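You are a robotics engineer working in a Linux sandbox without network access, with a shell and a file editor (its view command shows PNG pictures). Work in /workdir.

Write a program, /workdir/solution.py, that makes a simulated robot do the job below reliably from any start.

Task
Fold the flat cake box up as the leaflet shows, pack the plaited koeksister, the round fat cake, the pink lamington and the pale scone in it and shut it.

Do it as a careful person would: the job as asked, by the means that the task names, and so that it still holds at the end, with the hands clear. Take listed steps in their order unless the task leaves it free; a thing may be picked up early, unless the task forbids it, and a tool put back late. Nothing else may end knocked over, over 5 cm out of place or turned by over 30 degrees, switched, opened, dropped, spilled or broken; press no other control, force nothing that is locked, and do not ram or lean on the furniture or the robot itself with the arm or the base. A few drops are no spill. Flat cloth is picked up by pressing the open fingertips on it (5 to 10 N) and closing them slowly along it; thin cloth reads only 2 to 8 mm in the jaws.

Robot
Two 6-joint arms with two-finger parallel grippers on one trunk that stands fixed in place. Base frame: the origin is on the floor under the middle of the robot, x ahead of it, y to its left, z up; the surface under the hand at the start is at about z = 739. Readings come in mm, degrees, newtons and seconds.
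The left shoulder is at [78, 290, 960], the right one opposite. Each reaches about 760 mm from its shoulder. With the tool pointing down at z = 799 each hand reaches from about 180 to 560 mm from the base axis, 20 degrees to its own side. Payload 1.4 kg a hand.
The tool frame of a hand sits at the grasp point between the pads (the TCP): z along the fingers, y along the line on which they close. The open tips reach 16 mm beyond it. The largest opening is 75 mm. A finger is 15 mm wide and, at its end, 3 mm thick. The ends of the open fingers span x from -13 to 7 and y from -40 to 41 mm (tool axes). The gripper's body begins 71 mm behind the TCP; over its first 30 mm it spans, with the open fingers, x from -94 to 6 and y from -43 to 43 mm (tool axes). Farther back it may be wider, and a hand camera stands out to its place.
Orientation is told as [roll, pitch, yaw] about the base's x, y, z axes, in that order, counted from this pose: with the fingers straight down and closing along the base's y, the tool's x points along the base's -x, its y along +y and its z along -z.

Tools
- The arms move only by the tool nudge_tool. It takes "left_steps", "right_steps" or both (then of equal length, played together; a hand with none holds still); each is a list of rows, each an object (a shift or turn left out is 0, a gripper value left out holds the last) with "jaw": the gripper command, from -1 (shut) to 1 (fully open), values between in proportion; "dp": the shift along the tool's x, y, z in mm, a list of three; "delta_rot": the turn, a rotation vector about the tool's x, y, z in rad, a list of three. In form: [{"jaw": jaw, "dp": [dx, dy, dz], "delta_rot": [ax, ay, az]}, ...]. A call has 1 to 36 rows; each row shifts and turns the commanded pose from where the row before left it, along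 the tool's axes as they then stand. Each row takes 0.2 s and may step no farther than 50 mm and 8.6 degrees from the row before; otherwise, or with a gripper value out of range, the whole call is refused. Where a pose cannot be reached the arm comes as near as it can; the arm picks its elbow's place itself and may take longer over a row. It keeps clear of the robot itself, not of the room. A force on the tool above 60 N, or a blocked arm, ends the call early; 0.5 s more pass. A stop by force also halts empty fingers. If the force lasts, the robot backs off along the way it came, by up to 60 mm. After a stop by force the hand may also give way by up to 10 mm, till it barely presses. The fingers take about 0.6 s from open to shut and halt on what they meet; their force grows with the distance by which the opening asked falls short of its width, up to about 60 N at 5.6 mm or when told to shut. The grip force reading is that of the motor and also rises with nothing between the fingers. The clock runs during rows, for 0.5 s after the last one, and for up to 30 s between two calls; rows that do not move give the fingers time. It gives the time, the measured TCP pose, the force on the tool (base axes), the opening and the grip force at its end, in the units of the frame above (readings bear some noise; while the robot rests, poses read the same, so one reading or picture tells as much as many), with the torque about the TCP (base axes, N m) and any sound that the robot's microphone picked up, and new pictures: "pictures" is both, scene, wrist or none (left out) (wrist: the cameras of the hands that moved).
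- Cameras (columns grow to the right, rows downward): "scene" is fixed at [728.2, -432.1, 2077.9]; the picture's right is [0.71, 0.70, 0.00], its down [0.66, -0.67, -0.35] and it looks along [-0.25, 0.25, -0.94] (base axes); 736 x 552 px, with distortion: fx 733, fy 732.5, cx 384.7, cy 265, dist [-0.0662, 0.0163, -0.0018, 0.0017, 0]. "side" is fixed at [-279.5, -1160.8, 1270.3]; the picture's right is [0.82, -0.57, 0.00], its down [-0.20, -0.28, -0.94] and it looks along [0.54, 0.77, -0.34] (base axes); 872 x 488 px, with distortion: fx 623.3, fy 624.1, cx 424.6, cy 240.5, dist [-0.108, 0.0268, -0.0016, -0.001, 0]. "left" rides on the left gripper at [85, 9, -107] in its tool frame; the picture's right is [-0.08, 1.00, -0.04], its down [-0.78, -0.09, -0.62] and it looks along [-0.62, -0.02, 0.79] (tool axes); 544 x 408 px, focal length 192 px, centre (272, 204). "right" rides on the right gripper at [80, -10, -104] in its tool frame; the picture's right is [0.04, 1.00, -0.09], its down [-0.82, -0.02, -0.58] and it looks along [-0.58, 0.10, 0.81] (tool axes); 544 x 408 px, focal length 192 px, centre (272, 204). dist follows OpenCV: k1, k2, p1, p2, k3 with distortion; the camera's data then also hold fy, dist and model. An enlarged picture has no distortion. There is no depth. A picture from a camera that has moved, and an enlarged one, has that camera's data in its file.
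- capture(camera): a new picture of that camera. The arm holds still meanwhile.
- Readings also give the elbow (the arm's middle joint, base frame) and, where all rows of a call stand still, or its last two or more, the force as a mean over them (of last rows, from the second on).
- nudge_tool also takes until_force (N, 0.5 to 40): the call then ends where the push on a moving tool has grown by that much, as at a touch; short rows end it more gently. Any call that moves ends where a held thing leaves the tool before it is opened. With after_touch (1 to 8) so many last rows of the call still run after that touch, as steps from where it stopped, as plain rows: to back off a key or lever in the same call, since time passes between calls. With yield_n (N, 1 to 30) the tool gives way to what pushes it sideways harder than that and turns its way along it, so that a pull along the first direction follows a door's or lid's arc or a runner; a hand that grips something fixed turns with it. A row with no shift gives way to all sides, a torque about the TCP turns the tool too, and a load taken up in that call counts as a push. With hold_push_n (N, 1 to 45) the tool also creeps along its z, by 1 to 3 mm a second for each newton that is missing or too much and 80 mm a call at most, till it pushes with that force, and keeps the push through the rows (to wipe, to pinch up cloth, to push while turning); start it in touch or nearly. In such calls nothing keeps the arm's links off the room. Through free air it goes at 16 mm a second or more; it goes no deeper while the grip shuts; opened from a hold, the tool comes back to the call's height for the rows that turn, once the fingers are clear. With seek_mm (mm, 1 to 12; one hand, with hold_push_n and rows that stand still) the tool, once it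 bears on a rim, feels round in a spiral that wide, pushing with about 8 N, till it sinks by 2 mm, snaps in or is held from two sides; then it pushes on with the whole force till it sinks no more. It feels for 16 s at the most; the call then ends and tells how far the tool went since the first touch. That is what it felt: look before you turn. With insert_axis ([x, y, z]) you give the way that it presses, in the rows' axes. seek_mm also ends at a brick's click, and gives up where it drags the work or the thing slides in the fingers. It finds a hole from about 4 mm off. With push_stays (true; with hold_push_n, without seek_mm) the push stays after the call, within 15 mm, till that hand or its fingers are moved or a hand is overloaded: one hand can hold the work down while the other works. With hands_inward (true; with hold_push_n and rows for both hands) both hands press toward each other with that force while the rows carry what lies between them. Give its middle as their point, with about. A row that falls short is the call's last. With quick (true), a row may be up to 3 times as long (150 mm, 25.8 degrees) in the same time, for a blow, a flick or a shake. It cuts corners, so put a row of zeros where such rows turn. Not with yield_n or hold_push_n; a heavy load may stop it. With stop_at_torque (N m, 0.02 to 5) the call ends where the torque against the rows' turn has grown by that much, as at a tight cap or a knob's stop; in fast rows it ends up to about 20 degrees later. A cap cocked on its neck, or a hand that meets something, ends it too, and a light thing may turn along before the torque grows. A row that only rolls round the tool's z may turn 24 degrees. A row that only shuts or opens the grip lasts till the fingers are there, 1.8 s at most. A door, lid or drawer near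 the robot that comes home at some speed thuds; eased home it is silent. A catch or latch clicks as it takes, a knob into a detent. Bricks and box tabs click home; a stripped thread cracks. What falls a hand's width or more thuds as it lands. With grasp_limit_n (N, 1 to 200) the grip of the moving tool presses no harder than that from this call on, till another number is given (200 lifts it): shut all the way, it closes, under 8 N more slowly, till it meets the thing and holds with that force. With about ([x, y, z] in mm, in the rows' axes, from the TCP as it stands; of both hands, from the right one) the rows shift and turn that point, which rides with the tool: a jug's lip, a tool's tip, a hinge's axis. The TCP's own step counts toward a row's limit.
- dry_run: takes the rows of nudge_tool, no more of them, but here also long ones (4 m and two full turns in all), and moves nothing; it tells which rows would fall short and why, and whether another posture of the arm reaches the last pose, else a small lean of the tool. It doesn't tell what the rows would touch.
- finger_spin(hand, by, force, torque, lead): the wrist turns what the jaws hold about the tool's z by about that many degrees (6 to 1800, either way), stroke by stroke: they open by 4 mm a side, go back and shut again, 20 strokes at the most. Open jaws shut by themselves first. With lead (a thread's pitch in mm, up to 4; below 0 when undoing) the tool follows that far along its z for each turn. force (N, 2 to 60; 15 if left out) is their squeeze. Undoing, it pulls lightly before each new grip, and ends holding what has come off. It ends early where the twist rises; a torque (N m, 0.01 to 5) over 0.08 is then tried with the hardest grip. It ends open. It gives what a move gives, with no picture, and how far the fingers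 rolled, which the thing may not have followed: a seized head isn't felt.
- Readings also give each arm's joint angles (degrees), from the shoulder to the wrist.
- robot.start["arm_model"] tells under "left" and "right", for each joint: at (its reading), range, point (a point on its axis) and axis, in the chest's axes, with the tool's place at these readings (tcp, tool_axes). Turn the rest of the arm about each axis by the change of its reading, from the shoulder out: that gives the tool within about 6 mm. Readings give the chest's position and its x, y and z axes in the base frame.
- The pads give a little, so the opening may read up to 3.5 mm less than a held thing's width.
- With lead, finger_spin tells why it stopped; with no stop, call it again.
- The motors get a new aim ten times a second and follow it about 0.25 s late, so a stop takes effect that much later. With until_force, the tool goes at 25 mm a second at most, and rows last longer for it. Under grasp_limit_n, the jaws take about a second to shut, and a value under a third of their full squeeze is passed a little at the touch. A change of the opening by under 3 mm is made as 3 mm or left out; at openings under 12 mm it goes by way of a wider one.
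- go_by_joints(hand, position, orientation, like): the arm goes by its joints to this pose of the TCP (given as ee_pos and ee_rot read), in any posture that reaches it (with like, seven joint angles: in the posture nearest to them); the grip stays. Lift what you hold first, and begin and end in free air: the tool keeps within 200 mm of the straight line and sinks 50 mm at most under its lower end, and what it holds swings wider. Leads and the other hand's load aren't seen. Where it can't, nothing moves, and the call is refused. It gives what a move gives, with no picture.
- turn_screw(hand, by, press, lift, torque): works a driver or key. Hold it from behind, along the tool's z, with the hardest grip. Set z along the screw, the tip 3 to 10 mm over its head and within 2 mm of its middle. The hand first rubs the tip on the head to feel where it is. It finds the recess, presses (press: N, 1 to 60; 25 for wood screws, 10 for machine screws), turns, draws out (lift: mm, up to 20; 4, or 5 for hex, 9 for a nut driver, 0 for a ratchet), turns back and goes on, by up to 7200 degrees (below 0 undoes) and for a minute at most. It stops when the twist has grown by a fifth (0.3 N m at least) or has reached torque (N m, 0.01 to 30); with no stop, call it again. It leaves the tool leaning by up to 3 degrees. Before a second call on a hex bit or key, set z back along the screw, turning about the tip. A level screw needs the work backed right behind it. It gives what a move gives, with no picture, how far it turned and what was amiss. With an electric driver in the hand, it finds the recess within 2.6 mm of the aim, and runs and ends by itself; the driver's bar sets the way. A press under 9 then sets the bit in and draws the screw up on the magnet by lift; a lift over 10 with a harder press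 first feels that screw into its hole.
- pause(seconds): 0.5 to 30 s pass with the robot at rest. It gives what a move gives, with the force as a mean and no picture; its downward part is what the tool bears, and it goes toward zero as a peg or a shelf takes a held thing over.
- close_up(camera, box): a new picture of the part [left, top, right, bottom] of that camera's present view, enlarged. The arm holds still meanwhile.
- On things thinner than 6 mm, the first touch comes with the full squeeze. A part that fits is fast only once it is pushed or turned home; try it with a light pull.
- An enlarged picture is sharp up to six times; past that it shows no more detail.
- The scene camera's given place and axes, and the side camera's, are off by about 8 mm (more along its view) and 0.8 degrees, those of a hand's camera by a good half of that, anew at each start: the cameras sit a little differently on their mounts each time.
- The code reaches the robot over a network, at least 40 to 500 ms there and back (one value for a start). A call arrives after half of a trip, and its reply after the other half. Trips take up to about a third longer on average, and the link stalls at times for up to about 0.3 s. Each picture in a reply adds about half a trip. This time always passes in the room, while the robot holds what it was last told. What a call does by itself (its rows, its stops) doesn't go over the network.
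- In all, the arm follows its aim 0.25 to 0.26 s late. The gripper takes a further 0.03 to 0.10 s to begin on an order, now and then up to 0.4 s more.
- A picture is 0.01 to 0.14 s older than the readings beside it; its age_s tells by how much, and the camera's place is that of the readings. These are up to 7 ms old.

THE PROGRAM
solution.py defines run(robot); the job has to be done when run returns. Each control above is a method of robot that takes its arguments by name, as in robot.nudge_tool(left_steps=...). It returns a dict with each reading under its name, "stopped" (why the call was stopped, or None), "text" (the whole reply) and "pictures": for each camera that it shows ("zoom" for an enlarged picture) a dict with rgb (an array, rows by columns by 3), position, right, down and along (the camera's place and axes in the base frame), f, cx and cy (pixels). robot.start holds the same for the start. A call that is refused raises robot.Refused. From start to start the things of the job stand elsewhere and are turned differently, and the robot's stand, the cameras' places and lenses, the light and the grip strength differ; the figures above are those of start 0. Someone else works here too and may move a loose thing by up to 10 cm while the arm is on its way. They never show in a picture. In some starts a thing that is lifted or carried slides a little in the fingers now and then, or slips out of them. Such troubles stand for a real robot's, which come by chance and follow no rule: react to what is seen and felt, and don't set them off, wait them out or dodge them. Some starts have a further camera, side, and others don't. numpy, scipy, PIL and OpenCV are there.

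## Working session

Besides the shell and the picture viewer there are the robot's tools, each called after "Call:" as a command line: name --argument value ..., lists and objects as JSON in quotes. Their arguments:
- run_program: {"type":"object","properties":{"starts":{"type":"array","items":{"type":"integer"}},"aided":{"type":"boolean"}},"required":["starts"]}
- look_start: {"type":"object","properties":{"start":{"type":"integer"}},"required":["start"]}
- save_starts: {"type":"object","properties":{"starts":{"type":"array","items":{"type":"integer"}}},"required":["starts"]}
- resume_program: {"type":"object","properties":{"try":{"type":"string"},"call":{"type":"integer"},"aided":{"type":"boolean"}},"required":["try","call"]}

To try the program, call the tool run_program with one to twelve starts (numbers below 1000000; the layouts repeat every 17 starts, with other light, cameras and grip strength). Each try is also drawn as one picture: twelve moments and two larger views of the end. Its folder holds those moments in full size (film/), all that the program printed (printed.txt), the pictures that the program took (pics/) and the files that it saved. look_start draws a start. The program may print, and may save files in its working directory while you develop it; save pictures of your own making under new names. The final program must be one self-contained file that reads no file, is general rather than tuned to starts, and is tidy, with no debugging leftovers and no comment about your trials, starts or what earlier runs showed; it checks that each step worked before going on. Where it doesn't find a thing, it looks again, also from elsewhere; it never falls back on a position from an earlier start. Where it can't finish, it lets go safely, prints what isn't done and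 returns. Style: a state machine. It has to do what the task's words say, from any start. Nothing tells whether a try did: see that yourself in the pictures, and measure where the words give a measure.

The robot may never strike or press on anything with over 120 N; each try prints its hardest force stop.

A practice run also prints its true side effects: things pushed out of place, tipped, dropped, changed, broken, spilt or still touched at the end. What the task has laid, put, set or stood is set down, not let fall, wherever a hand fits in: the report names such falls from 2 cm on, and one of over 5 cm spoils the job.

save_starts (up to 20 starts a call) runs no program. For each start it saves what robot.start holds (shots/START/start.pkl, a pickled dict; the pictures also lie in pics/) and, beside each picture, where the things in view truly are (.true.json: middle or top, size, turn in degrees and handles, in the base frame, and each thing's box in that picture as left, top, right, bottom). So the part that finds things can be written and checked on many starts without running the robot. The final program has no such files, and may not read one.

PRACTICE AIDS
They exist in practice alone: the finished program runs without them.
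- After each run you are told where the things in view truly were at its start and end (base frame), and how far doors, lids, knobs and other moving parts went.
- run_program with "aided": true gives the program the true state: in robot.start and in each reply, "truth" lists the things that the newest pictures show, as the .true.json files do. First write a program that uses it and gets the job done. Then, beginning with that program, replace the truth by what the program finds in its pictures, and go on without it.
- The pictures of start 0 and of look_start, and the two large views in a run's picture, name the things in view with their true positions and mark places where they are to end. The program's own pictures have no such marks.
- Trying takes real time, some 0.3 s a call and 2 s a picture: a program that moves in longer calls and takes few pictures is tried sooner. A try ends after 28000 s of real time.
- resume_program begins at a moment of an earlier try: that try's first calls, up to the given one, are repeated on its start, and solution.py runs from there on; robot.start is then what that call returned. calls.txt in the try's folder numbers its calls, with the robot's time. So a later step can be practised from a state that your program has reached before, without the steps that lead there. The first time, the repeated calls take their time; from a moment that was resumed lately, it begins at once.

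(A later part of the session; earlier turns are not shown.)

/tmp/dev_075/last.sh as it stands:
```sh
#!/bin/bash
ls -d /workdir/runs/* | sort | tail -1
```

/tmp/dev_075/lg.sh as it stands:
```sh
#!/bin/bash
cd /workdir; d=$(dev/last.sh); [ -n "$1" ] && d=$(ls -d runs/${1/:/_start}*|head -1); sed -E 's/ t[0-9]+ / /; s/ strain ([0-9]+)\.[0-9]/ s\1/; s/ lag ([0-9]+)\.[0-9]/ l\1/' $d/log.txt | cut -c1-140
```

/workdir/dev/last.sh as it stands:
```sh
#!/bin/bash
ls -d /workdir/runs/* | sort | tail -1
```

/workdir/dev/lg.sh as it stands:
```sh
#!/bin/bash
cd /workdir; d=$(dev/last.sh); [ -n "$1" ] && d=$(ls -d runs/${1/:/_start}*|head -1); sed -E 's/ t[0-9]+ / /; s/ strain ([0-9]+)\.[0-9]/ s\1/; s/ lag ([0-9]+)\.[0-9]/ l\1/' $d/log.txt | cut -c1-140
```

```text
truly, parts that move: flat cake box right front ear turns from 90 (shut) to 0 (open) degrees: -0 at the start, -77 to 157.8 on the way, 89.6 at the end; flat cake box right side turns from 90 (shut) to 0 (open) degrees: -0 at the start, -0 to 160.5 on the way, 89.4 at the end; flat cake box front wall turns from 90 (shut) to 0 (open) degrees: -0 at the start, -3.4 to 90.4 on the way, 89.5 at the end; flat cake box wall top turns from 90 (shut) to 0 (open) degrees: -0 at the start, -0.4 to 85.2 on the way, 80.6 at the end; flat cake box inner wall turns from 90 (shut) to 0 (open) degrees: -0 at the start, -0 to 127.5 on the way, 98.5 at the end; flat cake box right back ear turns from 90 (shut) to 0 (open) degrees: 0 at the start, -76.9 to 157.6 on the way, 89.4 at the end; flat cake box back wall turns from 90 (shut) to 0 (open) degrees: -0 at the start, -0.8 to 90.5 on the way, 87.6 at the end; flat cake box left front ear turns from 90 (shut) to 0 (open) degrees: -0 at the start, -73.3 to 155.6 on the way, 89.6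 at the end
Trouble in packing the cakes: the lamington isn't where it was
The box is folded, packed and shut.

start 106: the program ran to its end; ended at 1628 s after 631 calls; force stops 1, the hardest at 60 N; side effects: none; picture: runs/076_start106/film.png
truly, at the start (base frame, mm): flat cake box middle [428.0, -132.0, 735.0], turned -179.0 degrees; plaited koeksister middle [394.0, 351.0, 748.0], turned -134.0 degrees; flat cake box inside top [428.0, -134.0, 737.0], turned -179.0 degrees; round fat cake middle [445.0, 316.0, 752.0], turned 173.0 degrees; pink lamington middle [529.0, 281.0, 751.0], turned 37.0 degrees; pale scone middle [607.0, 281.0, 752.0], turned 91.0 degrees; flat cake box right front ear middle [314.0, -28.0, 735.0], turned to -0.0 degrees (shut 90.0, open 0.0); flat cake box right side middle [316.0, -135.0, 735.0], turned to 0.0 degrees (shut 90.0, open 0.0); flat cake box front wall middle [425.0, -25.0, 735.0], turned to -0.0 degrees (shut 90.0, open 0.0); flat cake box wall top middle [425.0, 4.0, 735.0], turned to -0.0 degrees (shut 90.0, open 0.0); flat cake box inner wall middle [424.0, 32.0, 735.0], turned to -0.0 degrees (shut 90.0, open 0.0); enamel cake tray middle [509.0, 306.0, 740.0], turned -106.0 degrees; flat cake box right back ear middle [319.0, -242.0, 735.0], turned to 0.0 degrees (shut 90.0, open 0.0); flat cake box left front ear middle [537.0, -22.0, 735.0], turned to -0.0 degrees (shut 90.0, open 0.0); flat cake box back wall middle [431.0, -239.0, 735.0], turned to -0.0 degrees (shut 90.0, open 0.0); flat cake box left side middle [540.0, -129.0, 735.0], turned to 0.0 degrees (shut 90.0, open 0.0)
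truly, at the end (base frame, mm): flat cake box middle [400.0, -135.0, 735.0], turned -180.0 degrees; plaited koeksister middle [371.0, -115.0, 747.0], turned 135.0 degrees; flat cake box inside top [400.0, -137.0, 737.0], turned -180.0 degrees; round fat cake middle [367.0, -171.0, 751.0], turned 133.0 degrees; pink lamington middle [438.0, -107.0, 750.0], turned 0.0 degrees; pale scone middle [435.0, -167.0, 751.0], turned 62.0 degrees; flat cake box right back ear middle [342.0, -213.0, 761.0], turned to 89.8 degrees (shut 90.0, open 0.0); flat cake box back wall middle [400.0, -217.0, 761.0], turned to 87.7 degrees (shut 90.0, open 0.0); flat cake box right lid wing middle [321.0, -139.0, 765.0], turned to 98.1 degrees (shut 90.0, open 0.0); flat cake box lid middle [400.0, -142.0, 785.0], turned to 93.5 degrees (shut 90.0, open 0.0); flat cake box right side middle [313.0, -135.0, 761.0], turned to 90.0 degrees (shut 90.0, open 0.0); flat cake box left back ear middle [457.0, -213.0, 760.0], turned to 89.9 degrees (shut 90.0, open 0.0); flat cake box right front ear middle [342.0, -57.0, 761.0], turned to 89.6 degrees (shut 90.0, open 0.0); flat cake box left lid wing middle [479.0, -139.0, 765.0], turned to 98.0 degrees (shut 90.0, open 0.0); flat cake box wall top middle [400.0, -56.0, 786.0], turned to 92.4 degrees (shut 90.0, open 0.0); flat cake box left side middle [486.0, -135.0, 761.0], turned to 91.4 degrees (shut 90.0, open 0.0)
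truly, parts that move: flat cake box right front ear turns from 90 (shut) to 0 (open) degrees: -0 at the start, -77.6 to 157.4 on the way, 89.6 at the end; flat cake box right side turns from 90 (shut) to 0 (open) degrees: 0 at the start, 0 to 160.6 on the way, 90 at the end; flat cake box front wall turns from 90 (shut) to 0 (open) degrees: -0 at the start, -1.3 to 90.6 on the way, 89.5 at the end; flat cake box wall top turns from 90 (shut) to 0 (open) degrees: -0 at the start, -0.3 to 94 on the way, 92.4 at the end; flat cake box inner wall turns from 90 (shut) to 0 (open) degrees: -0 at the start, -0 to 136.3 on the way, 86.8 at the end; flat cake box right back ear turns from 90 (shut) to 0 (open) degrees: 0 at the start, -77.5 to 157.2 on the way, 89.8 at the end; flat cake box left front ear turns from 90 (shut) to 0 (open) degrees: -0 at the start, -75.8 to 154.8 on the way, 89.6 at the end; flat cake box back wall turns from 90 (shut) to 0 (open) degrees: -0 at the start, -0.7 to 90.5 on the way, 87.7 at the end
Trouble in standing the sides up: stopped in row 4 (right hand): the force on the tool passed its limit at 60 N (the readings are from after the stop); the commanded pose is now the measured one
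The box is folded, packed and shut.

start 110: the program ran to its end; ended at 1835 s after 699 calls; force stops 0; side effects: none; picture: runs/076_start110/film.png
truly, at the start (base frame, mm): flat cake box middle [509.0, -290.0, 742.0], turned 154.0 degrees; plaited koeksister middle [695.0, 43.0, 755.0], turned 102.0 degrees; flat cake box inside top [509.0, -291.0, 743.0], turned 154.0 degrees; round fat cake middle [651.0, 116.0, 758.0], turned -47.0 degrees; pink lamington middle [573.0, 137.0, 758.0], turned 78.0 degrees; pale scone middle [527.0, 196.0, 757.0], turned 67.0 degrees; flat cake box right side middle [409.0, -241.0, 742.0], turned to 0.0 degrees (shut 90.0, open 0.0); flat cake box right front ear middle [456.0, -144.0, 742.0], turned to -0.0 degrees (shut 90.0, open 0.0); flat cake box right back ear middle [362.0, -337.0, 742.0], turned to 0.0 degrees (shut 90.0, open 0.0); flat cake box front wall middle [556.0, -193.0, 742.0], turned to -0.0 degrees (shut 90.0, open 0.0); flat cake box right lid wing middle [325.0, -436.0, 742.0], turned to 0.0 degrees (shut 90.0, open 0.0); flat cake box wall top middle [569.0, -167.0, 742.0], turned to -0.0 degrees (shut 90.0, open 0.0); flat cake box back wall middle [462.0, -386.0, 742.0], turned to -0.0 degrees (shut 90.0, open 0.0); flat cake box inner wall middle [582.0, -142.0, 742.0], turned to -0.0 degrees (shut 90.0, open 0.0); flat cake box lid middle [418.0, -478.0, 742.0], turned to 0.0 degrees (shut 90.0, open 0.0); flat cake box left side middle [610.0, -339.0, 742.0], turned to 0.0 degrees (shut 90.0, open 0.0)
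truly, at the end (base frame, mm): flat cake box middle [419.0, -129.0, 742.0], turned -179.0 degrees; plaited koeksister middle [389.0, -107.0, 754.0], turned 137.0 degrees; flat cake box inside top [419.0, -131.0, 743.0], turned -179.0 degrees; round fat cake middle [458.0, -167.0, 757.0], turned -80.0 degrees; pink lamington middle [458.0, -102.0, 757.0], turned 92.0 degrees; pale scone middle [384.0, -166.0, 756.0], turned 24.0 degrees; flat cake box right back ear middle [363.0, -208.0, 767.0], turned to 89.5 degrees (shut 90.0, open 0.0); flat cake box right lid wing middle [340.0, -135.0, 771.0], turned to 97.1 degrees (shut 90.0, open 0.0); flat cake box right side middle [333.0, -131.0, 767.0], turned to 90.6 degrees (shut 90.0, open 0.0); flat cake box lid middle [419.0, -136.0, 791.0], turned to 93.9 degrees (shut 90.0, open 0.0); flat cake box back wall middle [421.0, -211.0, 767.0], turned to 87.7 degrees (shut 90.0, open 0.0); flat cake box right front ear middle [361.0, -52.0, 767.0], turned to 89.6 degrees (shut 90.0, open 0.0); flat cake box wall top middle [418.0, -50.0, 793.0], turned to 79.5 degrees (shut 90.0, open 0.0); flat cake box left back ear middle [479.0, -206.0, 767.0], turned to 89.5 degrees (shut 90.0, open 0.0); flat cake box lid flap middle [418.0, -59.0, 768.0], turned to 85.9 degrees (shut 90.0, open 0.0); flat cake box inner wall middle [418.0, -54.0, 769.0], turned to 99.6 degrees (shut 90.0, open 0.0)
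truly, parts that move: flat cake box right side turns from 90 (shut) to 0 (open) degrees: 0 at the start, 0 to 162.3 on the way, 90.6 at the end; flat cake box right front ear turns from 90 (shut) to 0 (open) degrees: -0 at the start, -77.9 to 157.2 on the way, 89.6 at the end; flat cake box right back ear turns from 90 (shut) to 0 (open) degrees: 0 at the start, -78 to 157.6 on the way, 89.5 at the end; flat cake box front wall turns from 90 (shut) to 0 (open) degrees: -0 at the start, -2.1 to 90.6 on the way, 89.5 at the end; flat cake box right lid wing turns from 90 (shut) to 0 (open) degrees: 0 at the start, 0 to 164.5 on the way, 97.1 at the end; flat cake box wall top turns from 90 (shut) to 0 (open) degrees: -0 at the start, -0.5 to 82.4 on the way, 79.5 at the end; flat cake box back wall turns from 90 (shut) to 0 (open) degrees: -0 at the start, -0.7 to 90.5 on the way, 87.7 at the end; flat cake box inner wall turns from 90 (shut) to 0 (open) degrees: -0 at the start, -0 to 137.5 on the way, 99.6 at the end
The box is folded, packed and shut.

start 112: the program ran to its end; ended at 1579 s after 654 calls; force stops 0; side effects: none; picture: runs/076_start112/film.png
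truly, at the start (base frame, mm): flat cake box middle [457.0, -255.0, 748.0], turned 174.0 degrees; plaited koeksister middle [677.0, 206.0, 761.0], turned 43.0 degrees; flat cake box inside top [457.0, -256.0, 750.0], turned 174.0 degrees; round fat cake middle [601.0, 217.0, 765.0], turned -177.0 degrees; pink lamington middle [523.0, 229.0, 765.0], turned -86.0 degrees; pale scone middle [431.0, 240.0, 764.0], turned -129.0 degrees; flat cake box right front ear middle [356.0, -137.0, 748.0], turned to -0.0 degrees (shut 90.0, open 0.0); flat cake box right side middle [345.0, -244.0, 748.0], turned to 0.0 degrees (shut 90.0, open 0.0); flat cake box front wall middle [468.0, -148.0, 748.0], turned to -0.0 degrees (shut 90.0, open 0.0); flat cake box wall top middle [471.0, -119.0, 748.0], turned to -0.0 degrees (shut 90.0, open 0.0); flat cake box inner wall middle [473.0, -91.0, 748.0], turned to -0.0 degrees (shut 90.0, open 0.0); flat cake box right back ear middle [335.0, -350.0, 748.0], turned to 0.0 degrees (shut 90.0, open 0.0); enamel cake tray middle [556.0, 208.0, 753.0], turned 79.0 degrees; flat cake box back wall middle [446.0, -361.0, 748.0], turned to -0.0 degrees (shut 90.0, open 0.0); flat cake box left front ear middle [579.0, -159.0, 748.0], turned to -0.0 degrees (shut 90.0, open 0.0); flat cake box left side middle [569.0, -266.0, 748.0], turned to 0.0 degrees (shut 90.0, open 0.0)
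truly, at the end (base frame, mm): flat cake box middle [408.0, -123.0, 748.0], turned -179.0 degrees; plaited koeksister middle [375.0, -99.0, 760.0], turned -46.0 degrees; flat cake box inside top [408.0, -125.0, 750.0], turned -179.0 degrees; round fat cake middle [442.0, -160.0, 764.0], turned 143.0 degrees; pink lamington middle [445.0, -99.0, 764.0], turned 179.0 degrees; pale scone middle [374.0, -164.0, 763.0], turned 165.0 degrees; flat cake box right back ear middle [352.0, -202.0, 774.0], turned to 89.5 degrees (shut 90.0, open 0.0); flat cake box back wall middle [410.0, -206.0, 774.0], turned to 87.7 degrees (shut 90.0, open 0.0); flat cake box right lid wing middle [329.0, -129.0, 778.0], turned to 98.6 degrees (shut 90.0, open 0.0); flat cake box right side middle [322.0, -124.0, 774.0], turned to 90.5 degrees (shut 90.0, open 0.0); flat cake box lid middle [408.0, -130.0, 797.0], turned to 94.0 degrees (shut 90.0, open 0.0); flat cake box left back ear middle [467.0, -200.0, 774.0], turned to 89.7 degrees (shut 90.0, open 0.0); flat cake box left lid wing middle [491.0, -126.0, 777.0], turned to 89.1 degrees (shut 90.0, open 0.0); flat cake box right front ear middle [350.0, -46.0, 774.0], turned to 89.6 degrees (shut 90.0, open 0.0); flat cake box wall top middle [407.0, -45.0, 799.0], turned to 92.3 degrees (shut 90.0, open 0.0); flat cake box left side middle [494.0, -122.0, 774.0], turned to 90.6 degrees (shut 90.0, open 0.0)
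truly, parts that move: flat cake box right front ear turns from 90 (shut) to 0 (open) degrees: -0 at the start, -75.4 to 157.7 on the way, 89.6 at the end; flat cake box right side turns from 90 (shut) to 0 (open) degrees: 0 at the start, 0 to 160 on the way, 90.5 at the end; flat cake box front wall turns from 90 (shut) to 0 (open) degrees: -0 at the start, -3.4 to 90.6 on the way, 89.5 at the end; flat cake box wall top turns from 90 (shut) to 0 (open) degrees: -0 at the start, -0.5 to 93.9 on the way, 92.3 at the end; flat cake box inner wall turns from 90 (shut) to 0 (open) degrees: -0 at the start, -0 to 149.5 on the way, 86.9 at the end; flat cake box right back ear turns from 90 (shut) to 0 (open) degrees: 0 at the start, -75.3 to 157.4 on the way, 89.5 at the end; flat cake box back wall turns from 90 (shut) to 0 (open) degrees: -0 at the start, -0.5 to 90.5 on the way, 87.7 at the end; flat cake box left front ear turns from 90 (shut) to 0 (open) degrees: -0 at the start, -74.8 to 156.5 on the way, 89.6 at the end
The box is folded, packed and shut.

start 105: the program ran to its end; ended at 1806 s after 749 calls; force stops 0; side effects: none; picture: runs/076_start105/film.png
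truly, at the start (base frame, mm): flat cake box middle [473.0, -204.0, 741.0], turned 153.0 degrees; plaited koeksister middle [720.0, 63.0, 753.0], turned -69.0 degrees; flat cake box inside top [473.0, -206.0, 742.0], turned 153.0 degrees; round fat cake middle [653.0, 80.0, 757.0], turned 106.0 degrees; pink lamington middle [593.0, 143.0, 758.0], turned -46.0 degrees; pale scone middle [519.0, 159.0, 756.0], turned -23.0 degrees; flat cake box right side middle [373.0, -154.0, 741.0], turned to 0.0 degrees (shut 90.0, open 0.0); flat cake box right back ear middle [325.0, -249.0, 741.0], turned to 0.0 degrees (shut 90.0, open 0.0); flat cake box right front ear middle [422.0, -58.0, 741.0], turned to -0.0 degrees (shut 90.0, open 0.0); flat cake box back wall middle [425.0, -300.0, 741.0], turned to -0.0 degrees (shut 90.0, open 0.0); flat cake box right lid wing middle [287.0, -348.0, 741.0], turned to 0.0 degrees (shut 90.0, open 0.0); flat cake box front wall middle [522.0, -108.0, 741.0], turned to -0.0 degrees (shut 90.0, open 0.0); flat cake box wall top middle [534.0, -83.0, 741.0], turned to -0.0 degrees (shut 90.0, open 0.0); flat cake box lid middle [379.0, -391.0, 741.0], turned to 0.0 degrees (shut 90.0, open 0.0); flat cake box inner wall middle [547.0, -57.0, 741.0], turned to -0.0 degrees (shut 90.0, open 0.0); flat cake box left side middle [574.0, -255.0, 741.0], turned to -0.0 degrees (shut 90.0, open 0.0)
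truly, at the end (base frame, mm): flat cake box middle [415.0, -101.0, 741.0], turned 180.0 degrees; plaited koeksister middle [387.0, -83.0, 752.0], turned -45.0 degrees; flat cake box inside top [415.0, -103.0, 742.0], turned 180.0 degrees; round fat cake middle [379.0, -138.0, 756.0], turned 32.0 degrees; pink lamington middle [452.0, -76.0, 756.0], turned -90.0 degrees; pale scone middle [449.0, -137.0, 755.0], turned -36.0 degrees; flat cake box right back ear middle [356.0, -180.0, 767.0], turned to 89.4 degrees (shut 90.0, open 0.0); flat cake box right lid wing middle [336.0, -105.0, 772.0], turned to 97.7 degrees (shut 90.0, open 0.0); flat cake box right side middle [328.0, -101.0, 766.0], turned to 89.3 degrees (shut 90.0, open 0.0); flat cake box back wall middle [415.0, -184.0, 766.0], turned to 87.6 degrees (shut 90.0, open 0.0); flat cake box lid middle [415.0, -109.0, 791.0], turned to 92.6 degrees (shut 90.0, open 0.0); flat cake box right front ear middle [358.0, -23.0, 767.0], turned to 89.6 degrees (shut 90.0, open 0.0); flat cake box left back ear middle [473.0, -180.0, 767.0], turned to 89.5 degrees (shut 90.0, open 0.0); flat cake box wall top middle [416.0, -23.0, 792.0], turned to 79.2 degrees (shut 90.0, open 0.0); flat cake box lid flap middle [416.0, -31.0, 770.0], turned to 87.1 degrees (shut 90.0, open 0.0); flat cake box front wall middle [416.0, -20.0, 766.0], turned to 89.5 degrees (shut 90.0, open 0.0)
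truly, parts that move: flat cake box right side turns from 90 (shut) to 0 (open) degrees: 0 at the start, 0 to 161 on the way, 89.3 at the end; flat cake box right back ear turns from 90 (shut) to 0 (open) degrees: 0 at the start, -78.6 to 157.8 on the way, 89.4 at the end; flat cake box right front ear turns from 90 (shut) to 0 (open) degrees: -0 at the start, -78.7 to 157.3 on the way, 89.6 at the end; flat cake box back wall turns from 90 (shut) to 0 (open) degrees: -0 at the start, -0.6 to 90.5 on the way, 87.6 at the end; flat cake box right lid wing turns from 90 (shut) to 0 (open) degrees: 0 at the start, 0 to 165.3 on the way, 97.7 at the end; flat cake box front wall turns from 90 (shut) to 0 (open) degrees: -0 at the start, -2 to 91.5 on the way, 89.5 at the end; flat cake box wall top turns from 90 (shut) to 0 (open) degrees: -0 at the start, -0.5 to 82.4 on the way, 79.2 at the end; flat cake box lid turns from 90 (shut) to 0 (open) degrees: 0 at the start, -0.5 to 92.6 on the way, 92.6 at the end
The box is folded, packed and shut.

start 111: the program ran to its end; ended at 1608 s after 627 calls; force stops 0; side effects: none; picture: runs/076_start111/film.png
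truly, at the start (base frame, mm): flat cake box middle [323.0, -163.0, 738.0], turned 175.0 degrees; plaited koeksister middle [558.0, 93.0, 752.0], turned 124.0 degrees; flat cake box inside top [323.0, -165.0, 740.0], turned 175.0 degrees; round fat cake middle [331.0, 75.0, 754.0], turned -180.0 degrees; pink lamington middle [393.0, 84.0, 755.0], turned 104.0 degrees; pale scone middle [469.0, 88.0, 754.0], turned 149.0 degrees; flat cake box right front ear middle [221.0, -46.0, 738.0], turned to -0.0 degrees (shut 90.0, open 0.0); flat cake box right side middle [211.0, -153.0, 738.0], turned to 0.0 degrees (shut 90.0, open 0.0); flat cake box front wall middle [333.0, -56.0, 738.0], turned to -0.0 degrees (shut 90.0, open 0.0); flat cake box wall top middle [336.0, -28.0, 738.0], turned to -0.0 degrees (shut 90.0, open 0.0); flat cake box inner wall middle [338.0, 1.0, 738.0], turned to -0.0 degrees (shut 90.0, open 0.0); enamel cake tray middle [448.0, 88.0, 743.0], turned 86.0 degrees; flat cake box right back ear middle [201.0, -259.0, 738.0], turned to 0.0 degrees (shut 90.0, open 0.0); flat cake box left front ear middle [444.0, -67.0, 738.0], turned to -0.0 degrees (shut 90.0, open 0.0); flat cake box back wall middle [313.0, -270.0, 738.0], turned to -0.0 degrees (shut 90.0, open 0.0); flat cake box left side middle [434.0, -174.0, 738.0], turned to 0.0 degrees (shut 90.0, open 0.0)
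truly, at the end (base frame, mm): flat cake box middle [393.0, -123.0, 738.0], turned 177.0 degrees; plaited koeksister middle [365.0, -100.0, 751.0], turned 132.0 degrees; flat cake box inside top [393.0, -125.0, 740.0], turned 177.0 degrees; round fat cake middle [427.0, -164.0, 753.0], turned 128.0 degrees; pink lamington middle [434.0, -100.0, 753.0], turned 87.0 degrees; pale scone middle [357.0, -159.0, 753.0], turned 138.0 degrees; flat cake box right back ear middle [331.0, -198.0, 764.0], turned to 89.5 degrees (shut 90.0, open 0.0); flat cake box right lid wing middle [314.0, -122.0, 770.0], turned to 97.8 degrees (shut 90.0, open 0.0); flat cake box right side middle [307.0, -118.0, 764.0], turned to 89.2 degrees (shut 90.0, open 0.0); flat cake box lid middle [393.0, -130.0, 790.0], turned to 92.1 degrees (shut 90.0, open 0.0); flat cake box back wall middle [389.0, -205.0, 764.0], turned to 87.5 degrees (shut 90.0, open 0.0); flat cake box right front ear middle [340.0, -41.0, 764.0], turned to 89.6 degrees (shut 90.0, open 0.0); flat cake box wall top middle [398.0, -44.0, 790.0], turned to 87.5 degrees (shut 90.0, open 0.0); flat cake box left back ear middle [447.0, -204.0, 764.0], turned to 89.4 degrees (shut 90.0, open 0.0); flat cake box lid flap middle [397.0, -53.0, 769.0], turned to 87.5 degrees (shut 90.0, open 0.0); flat cake box inner wall middle [397.0, -48.0, 765.0], turned to 91.7 degrees (shut 90.0, open 0.0)
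truly, parts that move: flat cake box right front ear turns from 90 (shut) to 0 (open) degrees: -0 at the start, -75.6 to 157.4 on the way, 89.6 at the end; flat cake box right side turns from 90 (shut) to 0 (open) degrees: 0 at the start, 0 to 160.1 on the way, 89.2 at the end; flat cake box front wall turns from 90 (shut) to 0 (open) degrees: -0 at the start, -0.9 to 91.5 on the way, 89.4 at the end; flat cake box wall top turns from 90 (shut) to 0 (open) degrees: -0 at the start, -0.6 to 88.5 on the way, 87.5 at the end; flat cake box inner wall turns from 90 (shut) to 0 (open) degrees: -0 at the start, -0 to 133.4 on the way, 91.7 at the end; flat cake box right back ear turns from 90 (shut) to 0 (open) degrees: 0 at the start, -75.5 to 157.8 on the way, 89.5 at the end; flat cake box left front ear turns from 90 (shut) to 0 (open) degrees: -0 at the start, -70.6 to 155.3 on the way, 89.6 at the end; flat cake box back wall turns from 90 (shut) to 0 (open) degrees: -0 at the start, -0.7 to 90.5 on the way, 87.5 at the end
The box is folded, packed and shut.

start 113: the program ran to its end; ended at 1671 s after 675 calls; force stops 0; side effects: none; picture: runs/076_start113/film.png
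truly, at the start (base frame, mm): flat cake box middle [319.0, -181.0, 744.0], turned 174.0 degrees; plaited koeksister middle [436.0, 146.0, 757.0], turned -55.0 degrees; flat cake box inside top [319.0, -182.0, 745.0], turned 174.0 degrees; round fat cake middle [459.0, 204.0, 760.0], turned 74.0 degrees; pink lamington middle [543.0, 244.0, 759.0], turned -170.0 degrees; pale scone middle [608.0, 321.0, 760.0], turned -160.0 degrees; flat cake box right front ear middle [218.0, -62.0, 744.0], turned to -0.0 degrees (shut 90.0, open 0.0); flat cake box front wall middle [330.0, -74.0, 744.0], turned to -0.0 degrees (shut 90.0, open 0.0); flat cake box wall top middle [333.0, -45.0, 744.0], turned to -0.0 degrees (shut 90.0, open 0.0); flat cake box inner wall middle [336.0, -17.0, 744.0], turned to -0.0 degrees (shut 90.0, open 0.0); flat cake box right side middle [207.0, -169.0, 744.0], turned to -0.0 degrees (shut 90.0, open 0.0); flat cake box left front ear middle [441.0, -85.0, 744.0], turned to -0.0 degrees (shut 90.0, open 0.0); flat cake box left side middle [431.0, -192.0, 744.0], turned to -0.0 degrees (shut 90.0, open 0.0); flat cake box right back ear middle [197.0, -275.0, 744.0], turned to 0.0 degrees (shut 90.0, open 0.0); flat cake box back wall middle [308.0, -287.0, 744.0], turned to -0.0 degrees (shut 90.0, open 0.0); enamel cake tray middle [509.0, 244.0, 748.0], turned -45.0 degrees
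truly, at the end (base frame, mm): flat cake box middle [434.0, -130.0, 744.0], turned -179.0 degrees; plaited koeksister middle [404.0, -109.0, 756.0], turned -44.0 degrees; flat cake box inside top [434.0, -132.0, 745.0], turned -179.0 degrees; round fat cake middle [400.0, -174.0, 759.0], turned 14.0 degrees; pink lamington middle [469.0, -102.0, 758.0], turned -179.0 degrees; pale scone middle [470.0, -165.0, 759.0], turned 166.0 degrees; flat cake box right lid wing middle [355.0, -134.0, 774.0], turned to 98.1 degrees (shut 90.0, open 0.0); flat cake box right back ear middle [376.0, -209.0, 769.0], turned to 89.5 degrees (shut 90.0, open 0.0); flat cake box right side middle [347.0, -131.0, 769.0], turned to 89.3 degrees (shut 90.0, open 0.0); flat cake box lid middle [434.0, -137.0, 794.0], turned to 92.5 degrees (shut 90.0, open 0.0); flat cake box back wall middle [435.0, -212.0, 769.0], turned to 88.0 degrees (shut 90.0, open 0.0); flat cake box right front ear middle [376.0, -52.0, 769.0], turned to 89.6 degrees (shut 90.0, open 0.0); flat cake box wall top middle [433.0, -51.0, 795.0], turned to 80.3 degrees (shut 90.0, open 0.0); flat cake box lid flap middle [433.0, -59.0, 772.0], turned to 87.3 degrees (shut 90.0, open 0.0); flat cake box left back ear middle [493.0, -208.0, 769.0], turned to 89.6 degrees (shut 90.0, open 0.0); flat cake box inner wall middle [433.0, -55.0, 771.0], turned to 98.8 degrees (shut 90.0, open 0.0)
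truly, parts that move: flat cake box right front ear turns from 90 (shut) to 0 (open) degrees: -0 at the start, -76.6 to 157.6 on the way, 89.6 at the end; flat cake box front wall turns from 90 (shut) to 0 (open) degrees: -0 at the start, -4.3 to 90.6 on the way, 89.5 at the end; flat cake box wall top turns from 90 (shut) to 0 (open) degrees: -0 at the start, -0.4 to 83 on the way, 80.3 at the end; flat cake box inner wall turns from 90 (shut) to 0 (open) degrees: -0 at the start, -0 to 134.5 on the way, 98.8 at the end; flat cake box right side turns from 90 (shut) to 0 (open) degrees: -0 at the start, -0 to 160.4 on the way, 89.3 at the end; flat cake box left front ear turns from 90 (shut) to 0 (open) degrees: -0 at the start, -74.4 to 149.2 on the way, 89.6 at the end; flat cake box left side turns from 90 (shut) to 0 (open) degrees: -0 at the start, -0 to 159.8 on the way, 89.5 at the end; flat cake box right back ear turns from 90 (shut) to 0 (open) degrees: 0 at the start, -76.5 to 157.8 on the way, 89.5 at the end
Trouble in folding the lid's wings: the right hand can't get at the near wing
Trouble in packing the cakes: the round cake isn't in the fingers
Trouble in packing the cakes: the round cake isn't in the fingers
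The box is folded, packed and shut.

start 115: the program ran to its end; ended at 1669 s after 628 calls; force stops 0; side effects: none; picture: runs/076_start115/film.png
truly, at the start (base frame, mm): flat cake box middle [406.0, -145.0, 741.0], turned -158.0 degrees; plaited koeksister middle [541.0, 172.0, 754.0], turned -100.0 degrees; flat cake box inside top [406.0, -147.0, 742.0], turned -158.0 degrees; round fat cake middle [458.0, 209.0, 756.0], turned -178.0 degrees; pink lamington middle [349.0, 282.0, 756.0], turned -51.0 degrees; pale scone middle [408.0, 250.0, 758.0], turned 60.0 degrees; flat cake box right front ear middle [262.0, -88.0, 741.0], turned to -0.0 degrees (shut 90.0, open 0.0); flat cake box wall top middle [355.0, -19.0, 741.0], turned to -0.0 degrees (shut 90.0, open 0.0); flat cake box inner wall middle [344.0, 7.0, 741.0], turned to -0.0 degrees (shut 90.0, open 0.0); flat cake box front wall middle [366.0, -46.0, 741.0], turned to -0.0 degrees (shut 90.0, open 0.0); flat cake box right side middle [302.0, -188.0, 741.0], turned to 0.0 degrees (shut 90.0, open 0.0); enamel cake tray middle [439.0, 239.0, 745.0], turned 60.0 degrees; flat cake box left front ear middle [469.0, -4.0, 741.0], turned to -0.0 degrees (shut 90.0, open 0.0); flat cake box right back ear middle [342.0, -286.0, 741.0], turned to 0.0 degrees (shut 90.0, open 0.0); flat cake box left side middle [510.0, -103.0, 741.0], turned to 0.0 degrees (shut 90.0, open 0.0); flat cake box back wall middle [446.0, -245.0, 741.0], turned to -0.0 degrees (shut 90.0, open 0.0)
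truly, at the end (base frame, mm): flat cake box middle [409.0, -126.0, 741.0], turned -178.0 degrees; plaited koeksister middle [378.0, -104.0, 753.0], turned -43.0 degrees; flat cake box inside top [409.0, -128.0, 742.0], turned -178.0 degrees; round fat cake middle [448.0, -165.0, 756.0], turned -175.0 degrees; pink lamington middle [446.0, -102.0, 755.0], turned -178.0 degrees; pale scone middle [379.0, -165.0, 757.0], turned 9.0 degrees; flat cake box right lid wing middle [327.0, -133.0, 772.0], turned to 89.5 degrees (shut 90.0, open 0.0); flat cake box right back ear middle [353.0, -206.0, 767.0], turned to 89.6 degrees (shut 90.0, open 0.0); flat cake box right side middle [322.0, -129.0, 767.0], turned to 89.3 degrees (shut 90.0, open 0.0); flat cake box lid middle [409.0, -133.0, 792.0], turned to 92.6 degrees (shut 90.0, open 0.0); flat cake box back wall middle [412.0, -209.0, 767.0], turned to 87.5 degrees (shut 90.0, open 0.0); flat cake box right front ear middle [348.0, -50.0, 767.0], turned to 89.6 degrees (shut 90.0, open 0.0); flat cake box wall top middle [406.0, -47.0, 792.0], turned to 84.8 degrees (shut 90.0, open 0.0); enamel cake tray middle [439.0, 239.0, 745.0], turned 60.0 degrees; flat cake box front wall middle [406.0, -44.0, 767.0], turned to 89.5 degrees (shut 90.0, open 0.0); flat cake box inner wall middle [406.0, -51.0, 767.0], turned to 94.4 degrees (shut 90.0, open 0.0)
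truly, parts that move: flat cake box right front ear turns from 90 (shut) to 0 (open) degrees: -0 at the start, -74.6 to 157.5 on the way, 89.6 at the end; flat cake box wall top turns from 90 (shut) to 0 (open) degrees: -0 at the start, -0.5 to 85.4 on the way, 84.8 at the end; flat cake box inner wall turns from 90 (shut) to 0 (open) degrees: -0 at the start, -0 to 133.1 on the way, 94.4 at the end; flat cake box front wall turns from 90 (shut) to 0 (open) degrees: -0 at the start, -0.8 to 91.1 on the way, 89.5 at the end; flat cake box right side turns from 90 (shut) to 0 (open) degrees: 0 at the start, 0 to 159.8 on the way, 89.3 at the end; flat cake box left front ear turns from 90 (shut) to 0 (open) degrees: -0 at the start, -76.9 to 155.7 on the way, 89.6 at the end; flat cake box right back ear turns from 90 (shut) to 0 (open) degrees: 0 at the start, -74.6 to 157.2 on the way, 89.6 at the end; flat cake box left side turns from 90 (shut) to 0 (open) degrees: 0 at the start, 0 to 160.4 on the way, 89.8 at the end
Trouble in folding the lid's wings: the right hand can't get at the near wing
The box is folded, packed and shut.
```

```bash
cd /workdir; python3 dev/grips.py 076; grep -h "== end" runs/076*/log.txt | cut -c7- | tr '\n' ';'; echo; dev/lg.sh 076:104 | awk '/^plan koek/{f=1} f' | cut -c1-130 | grep -v " r\[-1[24]\| l\[-1[26][0-9] 3" | head -24;  dev/lg.sh 076:113 | grep -B11 "TROUBLE the round" | cut -c1-150
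```

```text
076_start102 s +5,-6 w46 g2 | f +1,-4 w49 g3 | l -2,+2 w42 g4 | k -2,-3 w29 g3
076_start104 s -1,-1 w44 g3 | f -1,+2 w45 g3 | l -0,-3 w38 g4 | k -0,-10 w22 g7
076_start105 s +2,-2 w42 g6 | f +1,-3 w50 g3 | l +3,+1 w36 g3 | k -2,-5 w30 g3
076_start106 s +9,+1 w45 g3 | f +3,+0 w51 g2 | l +4,+0 w40 g3 | k +1,-1 w26 g6
076_start108 f -0,-3 w45 g3 | l -2,+3 w43 g4 | s -3,-1 w46 g2 | k -2,-3 w31 g2
076_start110 f -1,-7 w44 g3 | s +1,-1 w42 g5 | l -4,-1 w42 g6 | k -2,-4 w28 g2
076_start111 f -4,-2 w43 g4 | s -1,-0 w47 g4 | l -4,+0 w43 g3 | k -5,-3 w29 g4
076_start112 f +3,+2 w46 g3 | s +0,+1 w47 g4 | l -0,+3 w43 g5 | k +1,-2 w30 g3
076_start113 s +7,-6 w50 g3 LOST[50, 36, 21, 8] | s +6,-7 w52 g2 LOST[52, 52, 23, 11] | s +3,-8 w49 g3 | f -4,-6 w43 g4 | l +3,-1 w38 g4 | k +0,-2 w28 g2
076_start115 f -5,-1 w49 g4 | s +1,+1 w41 g4 | l -2,-1 w44 g3 | k +3,-2 w27 g3
 625 cpu 254.8 325; 786 cpu 342.5 317; 749 cpu 334.6 326; 631 cpu 261.3 348; 725 cpu 321.9 352; 699 cpu 317.3 326; 627 cpu 260.9 308; 654 cpu 283.1 319; 675 cpu 307.0 335; 628 cpu 276.2 346;
plan koeksister 0 0 0.0
plan koeksister 0 0 0.0
tray 36.2 [436.3 137.9 764.9] [  0.   0. -10.]
#696 l[-18 252 53] F[-4 2 1] w44
#697 l[-23 252 3] F[5 -2 -1] w44
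#698 l[-21 253 2] F[0 0 2] w3 g18
#699 l[-85 280 4] F[3 -1 -2] w3 g18
#700 l[-86 281 3] F[1 -1 -2] w3 g18
#701 l[-86 282 50] F[0 1 -2] w24
== pack4 701 cpu 308.1 316
#702 r[-201 -258 261] F[-1 -4 -1] w75
#703 l[-152 326 271] F[3 0 6] w75
tray 9.2  k [602  61  21] 9.0  r [ 480 -155   26] 8.4  l [482 -94  26] 9.4  r [ 410 -151   29] 7.9
#705 r[-241 -320 262] F[1 -2 3] w75
plan koeksister 0 0 0.0
plan koeksister 1 19 38.6
#706 r[153 183 62] F[4 2 1] w53 shift [0. 2. 0.] 9.394899
#708 r[151 183 16] F[-2 -1 1] w53
#709 r[150 183 12] F[-3 -3 0] w41
#710 r[153 186 15] F[1 1 0] w22 g7
#711 r[139 175 80] F[9 8 0] w22 g6
#712 r[-41 15 81] F[2 3 -1] w22 g6
#713 r[-32 21 12] F[0 0 1] w22 g7
#714 r[-40 14 83] F[2 3 0] w35
#503 r[-256 -296 263] F[0 0 -6] w75
plan round cake 17 1 46.7
#504 l[182 448 63] F[2 0 0] w75 shift [ 8. -4.  0.] 7.6242743
#506 l[187 446 19] F[-2 0 2] w75
#507 l[187 446 17] F[-1 -1 1] w65
#508 l[187 445 15] F[0 1 0] w50 g3
#509 l[174 445 86] F[-11 -2 -1] w36 STOP:stopped in row 9 (left hand): the held thing left the tool;
#510 l[174 446 87] F[4 0 -1] w21
#511 r[-256 -296 262] F[-1 0 0] w75
#512 r[-256 -297 261] F[-1 0 0] w75
#513 l[177 446 90] F[-1 0 -1] w1
TROUBLE the round cake isn't in the fingers
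--
plan round cake 20 1 46.7
#525 l[138 441 63] F[-2 0 0] w75 shift [ 8. -6.  0.] 7.621536
#527 l[141 437 18] F[-2 0 1] w75
#528 l[142 438 15] F[3 0 0] w65
#529 l[141 437 15] F[-1 0 2] w52 g2
#530 l[128 438 87] F[10 1 -3] w52 g2
#531 l[145 251 91] F[9 -1 0] w23 STOP:stopped in row 9 (left hand): the held thing left the tool;
#532 l[152 254 89] F[-9 3 0] w11
#533 r[-256 -297 263] F[0 1 0] w75
#534 r[-256 -296 261] F[-3 -1 4] w75
#535 l[28 -29 86] F[-1 1 0] w0 g8
TROUBLE the round cake isn't in the fingers
```

```bash
cd /workdir && cat dev/b1.py; for d in runs/073*; do grep -h "^G\|^grip\|^[a-z].* lim" $d/log.txt | head -3; done | head; head -c 1500 $(ls -d runs/073* | head -1)/printed.txt
```

```text
OUT=[]
def trial(arm,cake,take):
    rig=job.rig;s=''
    for L in (1,1,2,2,2,3,3,2,1):
        rig.move(arm,[],opening=cake.size[1]+9,rest=4)
        rows=[arm.row(arm.aim,0) for _ in range(12)];r=rig.call('nudge_tool',left_steps=rows,grasp_limit_n=L)
        s+=f" L{L}:{arm.width:.1f}/{arm.grip:.1f}"+('!' if r['stopped'] else '')
        if r['stopped']: arm.halt()
        rig.wait(1);s+=f",{arm.width:.1f}/{arm.grip:.1f}"
    return s
def main(robot):
    global job
    job=Job(robot);job.look_over();job.W=job.box.pose@inv(true_box());job.learn(job.left,8);arm=job.left;rig=job.rig;P=job.packer
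    cakes=job.see_cakes();mark('ready')
    for k,cake in enumerate(cakes):
        block=job.room.fixtures.pop(k);H=P.holds(arm,cake,20)
        if H:
            take=max(H.values(),key=lambda h:h[0])[1]
            job.room.go(arm,above(take,45),rest=1,grasp_limit_n=FULL_GRIP);rig.move(arm,[above(take,25),take],12)
            t=min((t for n,t in _TRUTH.items() if 'box' not in n and 'tray' not in n and 'centre' in t),key=lambda t:np.linalg.norm(apply(job.W,t['centre'])-take.pose[:3,3]))
            dy=wrap(2*(t['yaw']-bearing(arm.pose[:,1])))/2
            OUT.append(f"{t['name']} {t['size']} dy{dy:.0f}"+trial(arm,cake,take))
            rig.move(arm,[take]*4+[above(take,60)],12,take.opening)
        job.room.fixtures[k]=block
    print('\n'.join(OUT))
pale scone [48.0, 48.0, 26.0] dy-56 L1:44.2/1.4,44.2/1.4 L1:45.5/0.9,45.5/1.4 L2:44.0/2.1,44.0/1.9 L2:40.7/4.1,40.7/4.4 L2:38.5/6.4,38.5/6.2 L3:42.0/2.0,42.0/2.5 L3:40.7/3.0,40.7/3.3 L2:41.6/2.7,41.6/2.5 L1:40.7/3.6,40.7/2.9
pink lamington [45.0, 39.0, 28.0] dy89 L1:37.2/1.7,37.2/1.7 L1:33.2/4.0,33.2/4.4 L2:35.9/1.8,35.9/2.0 L2:34.5/3.3,34.5/3.4 L2:36.1/1.7,36.1/2.3 L3:33.9/3.5,33.9/3.8 L3:35.4/2.0,35.4/2.0 L2:35.9/2.1,35.9/1.3 L1:38.1/0.7,38.1/0.6
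round fat cake [57.0, 57.0, 27.0] dy36 L1:52.4/1.1,52.4/1.0 L1:52.8/1.3,52.8/1.4 L2:49.5/2.5,49.5/2.8 L2:49.5/4.2,49.5/3.2 L2:50.2/2.6,50.2/2.6 L3:49.9/2.5,49.9/2.0 L3:50.4/2.3,50.4/1.9 L2:49.9/2.3,49.9/2.7 L1:53.9/1.2,53.9/0.7
```

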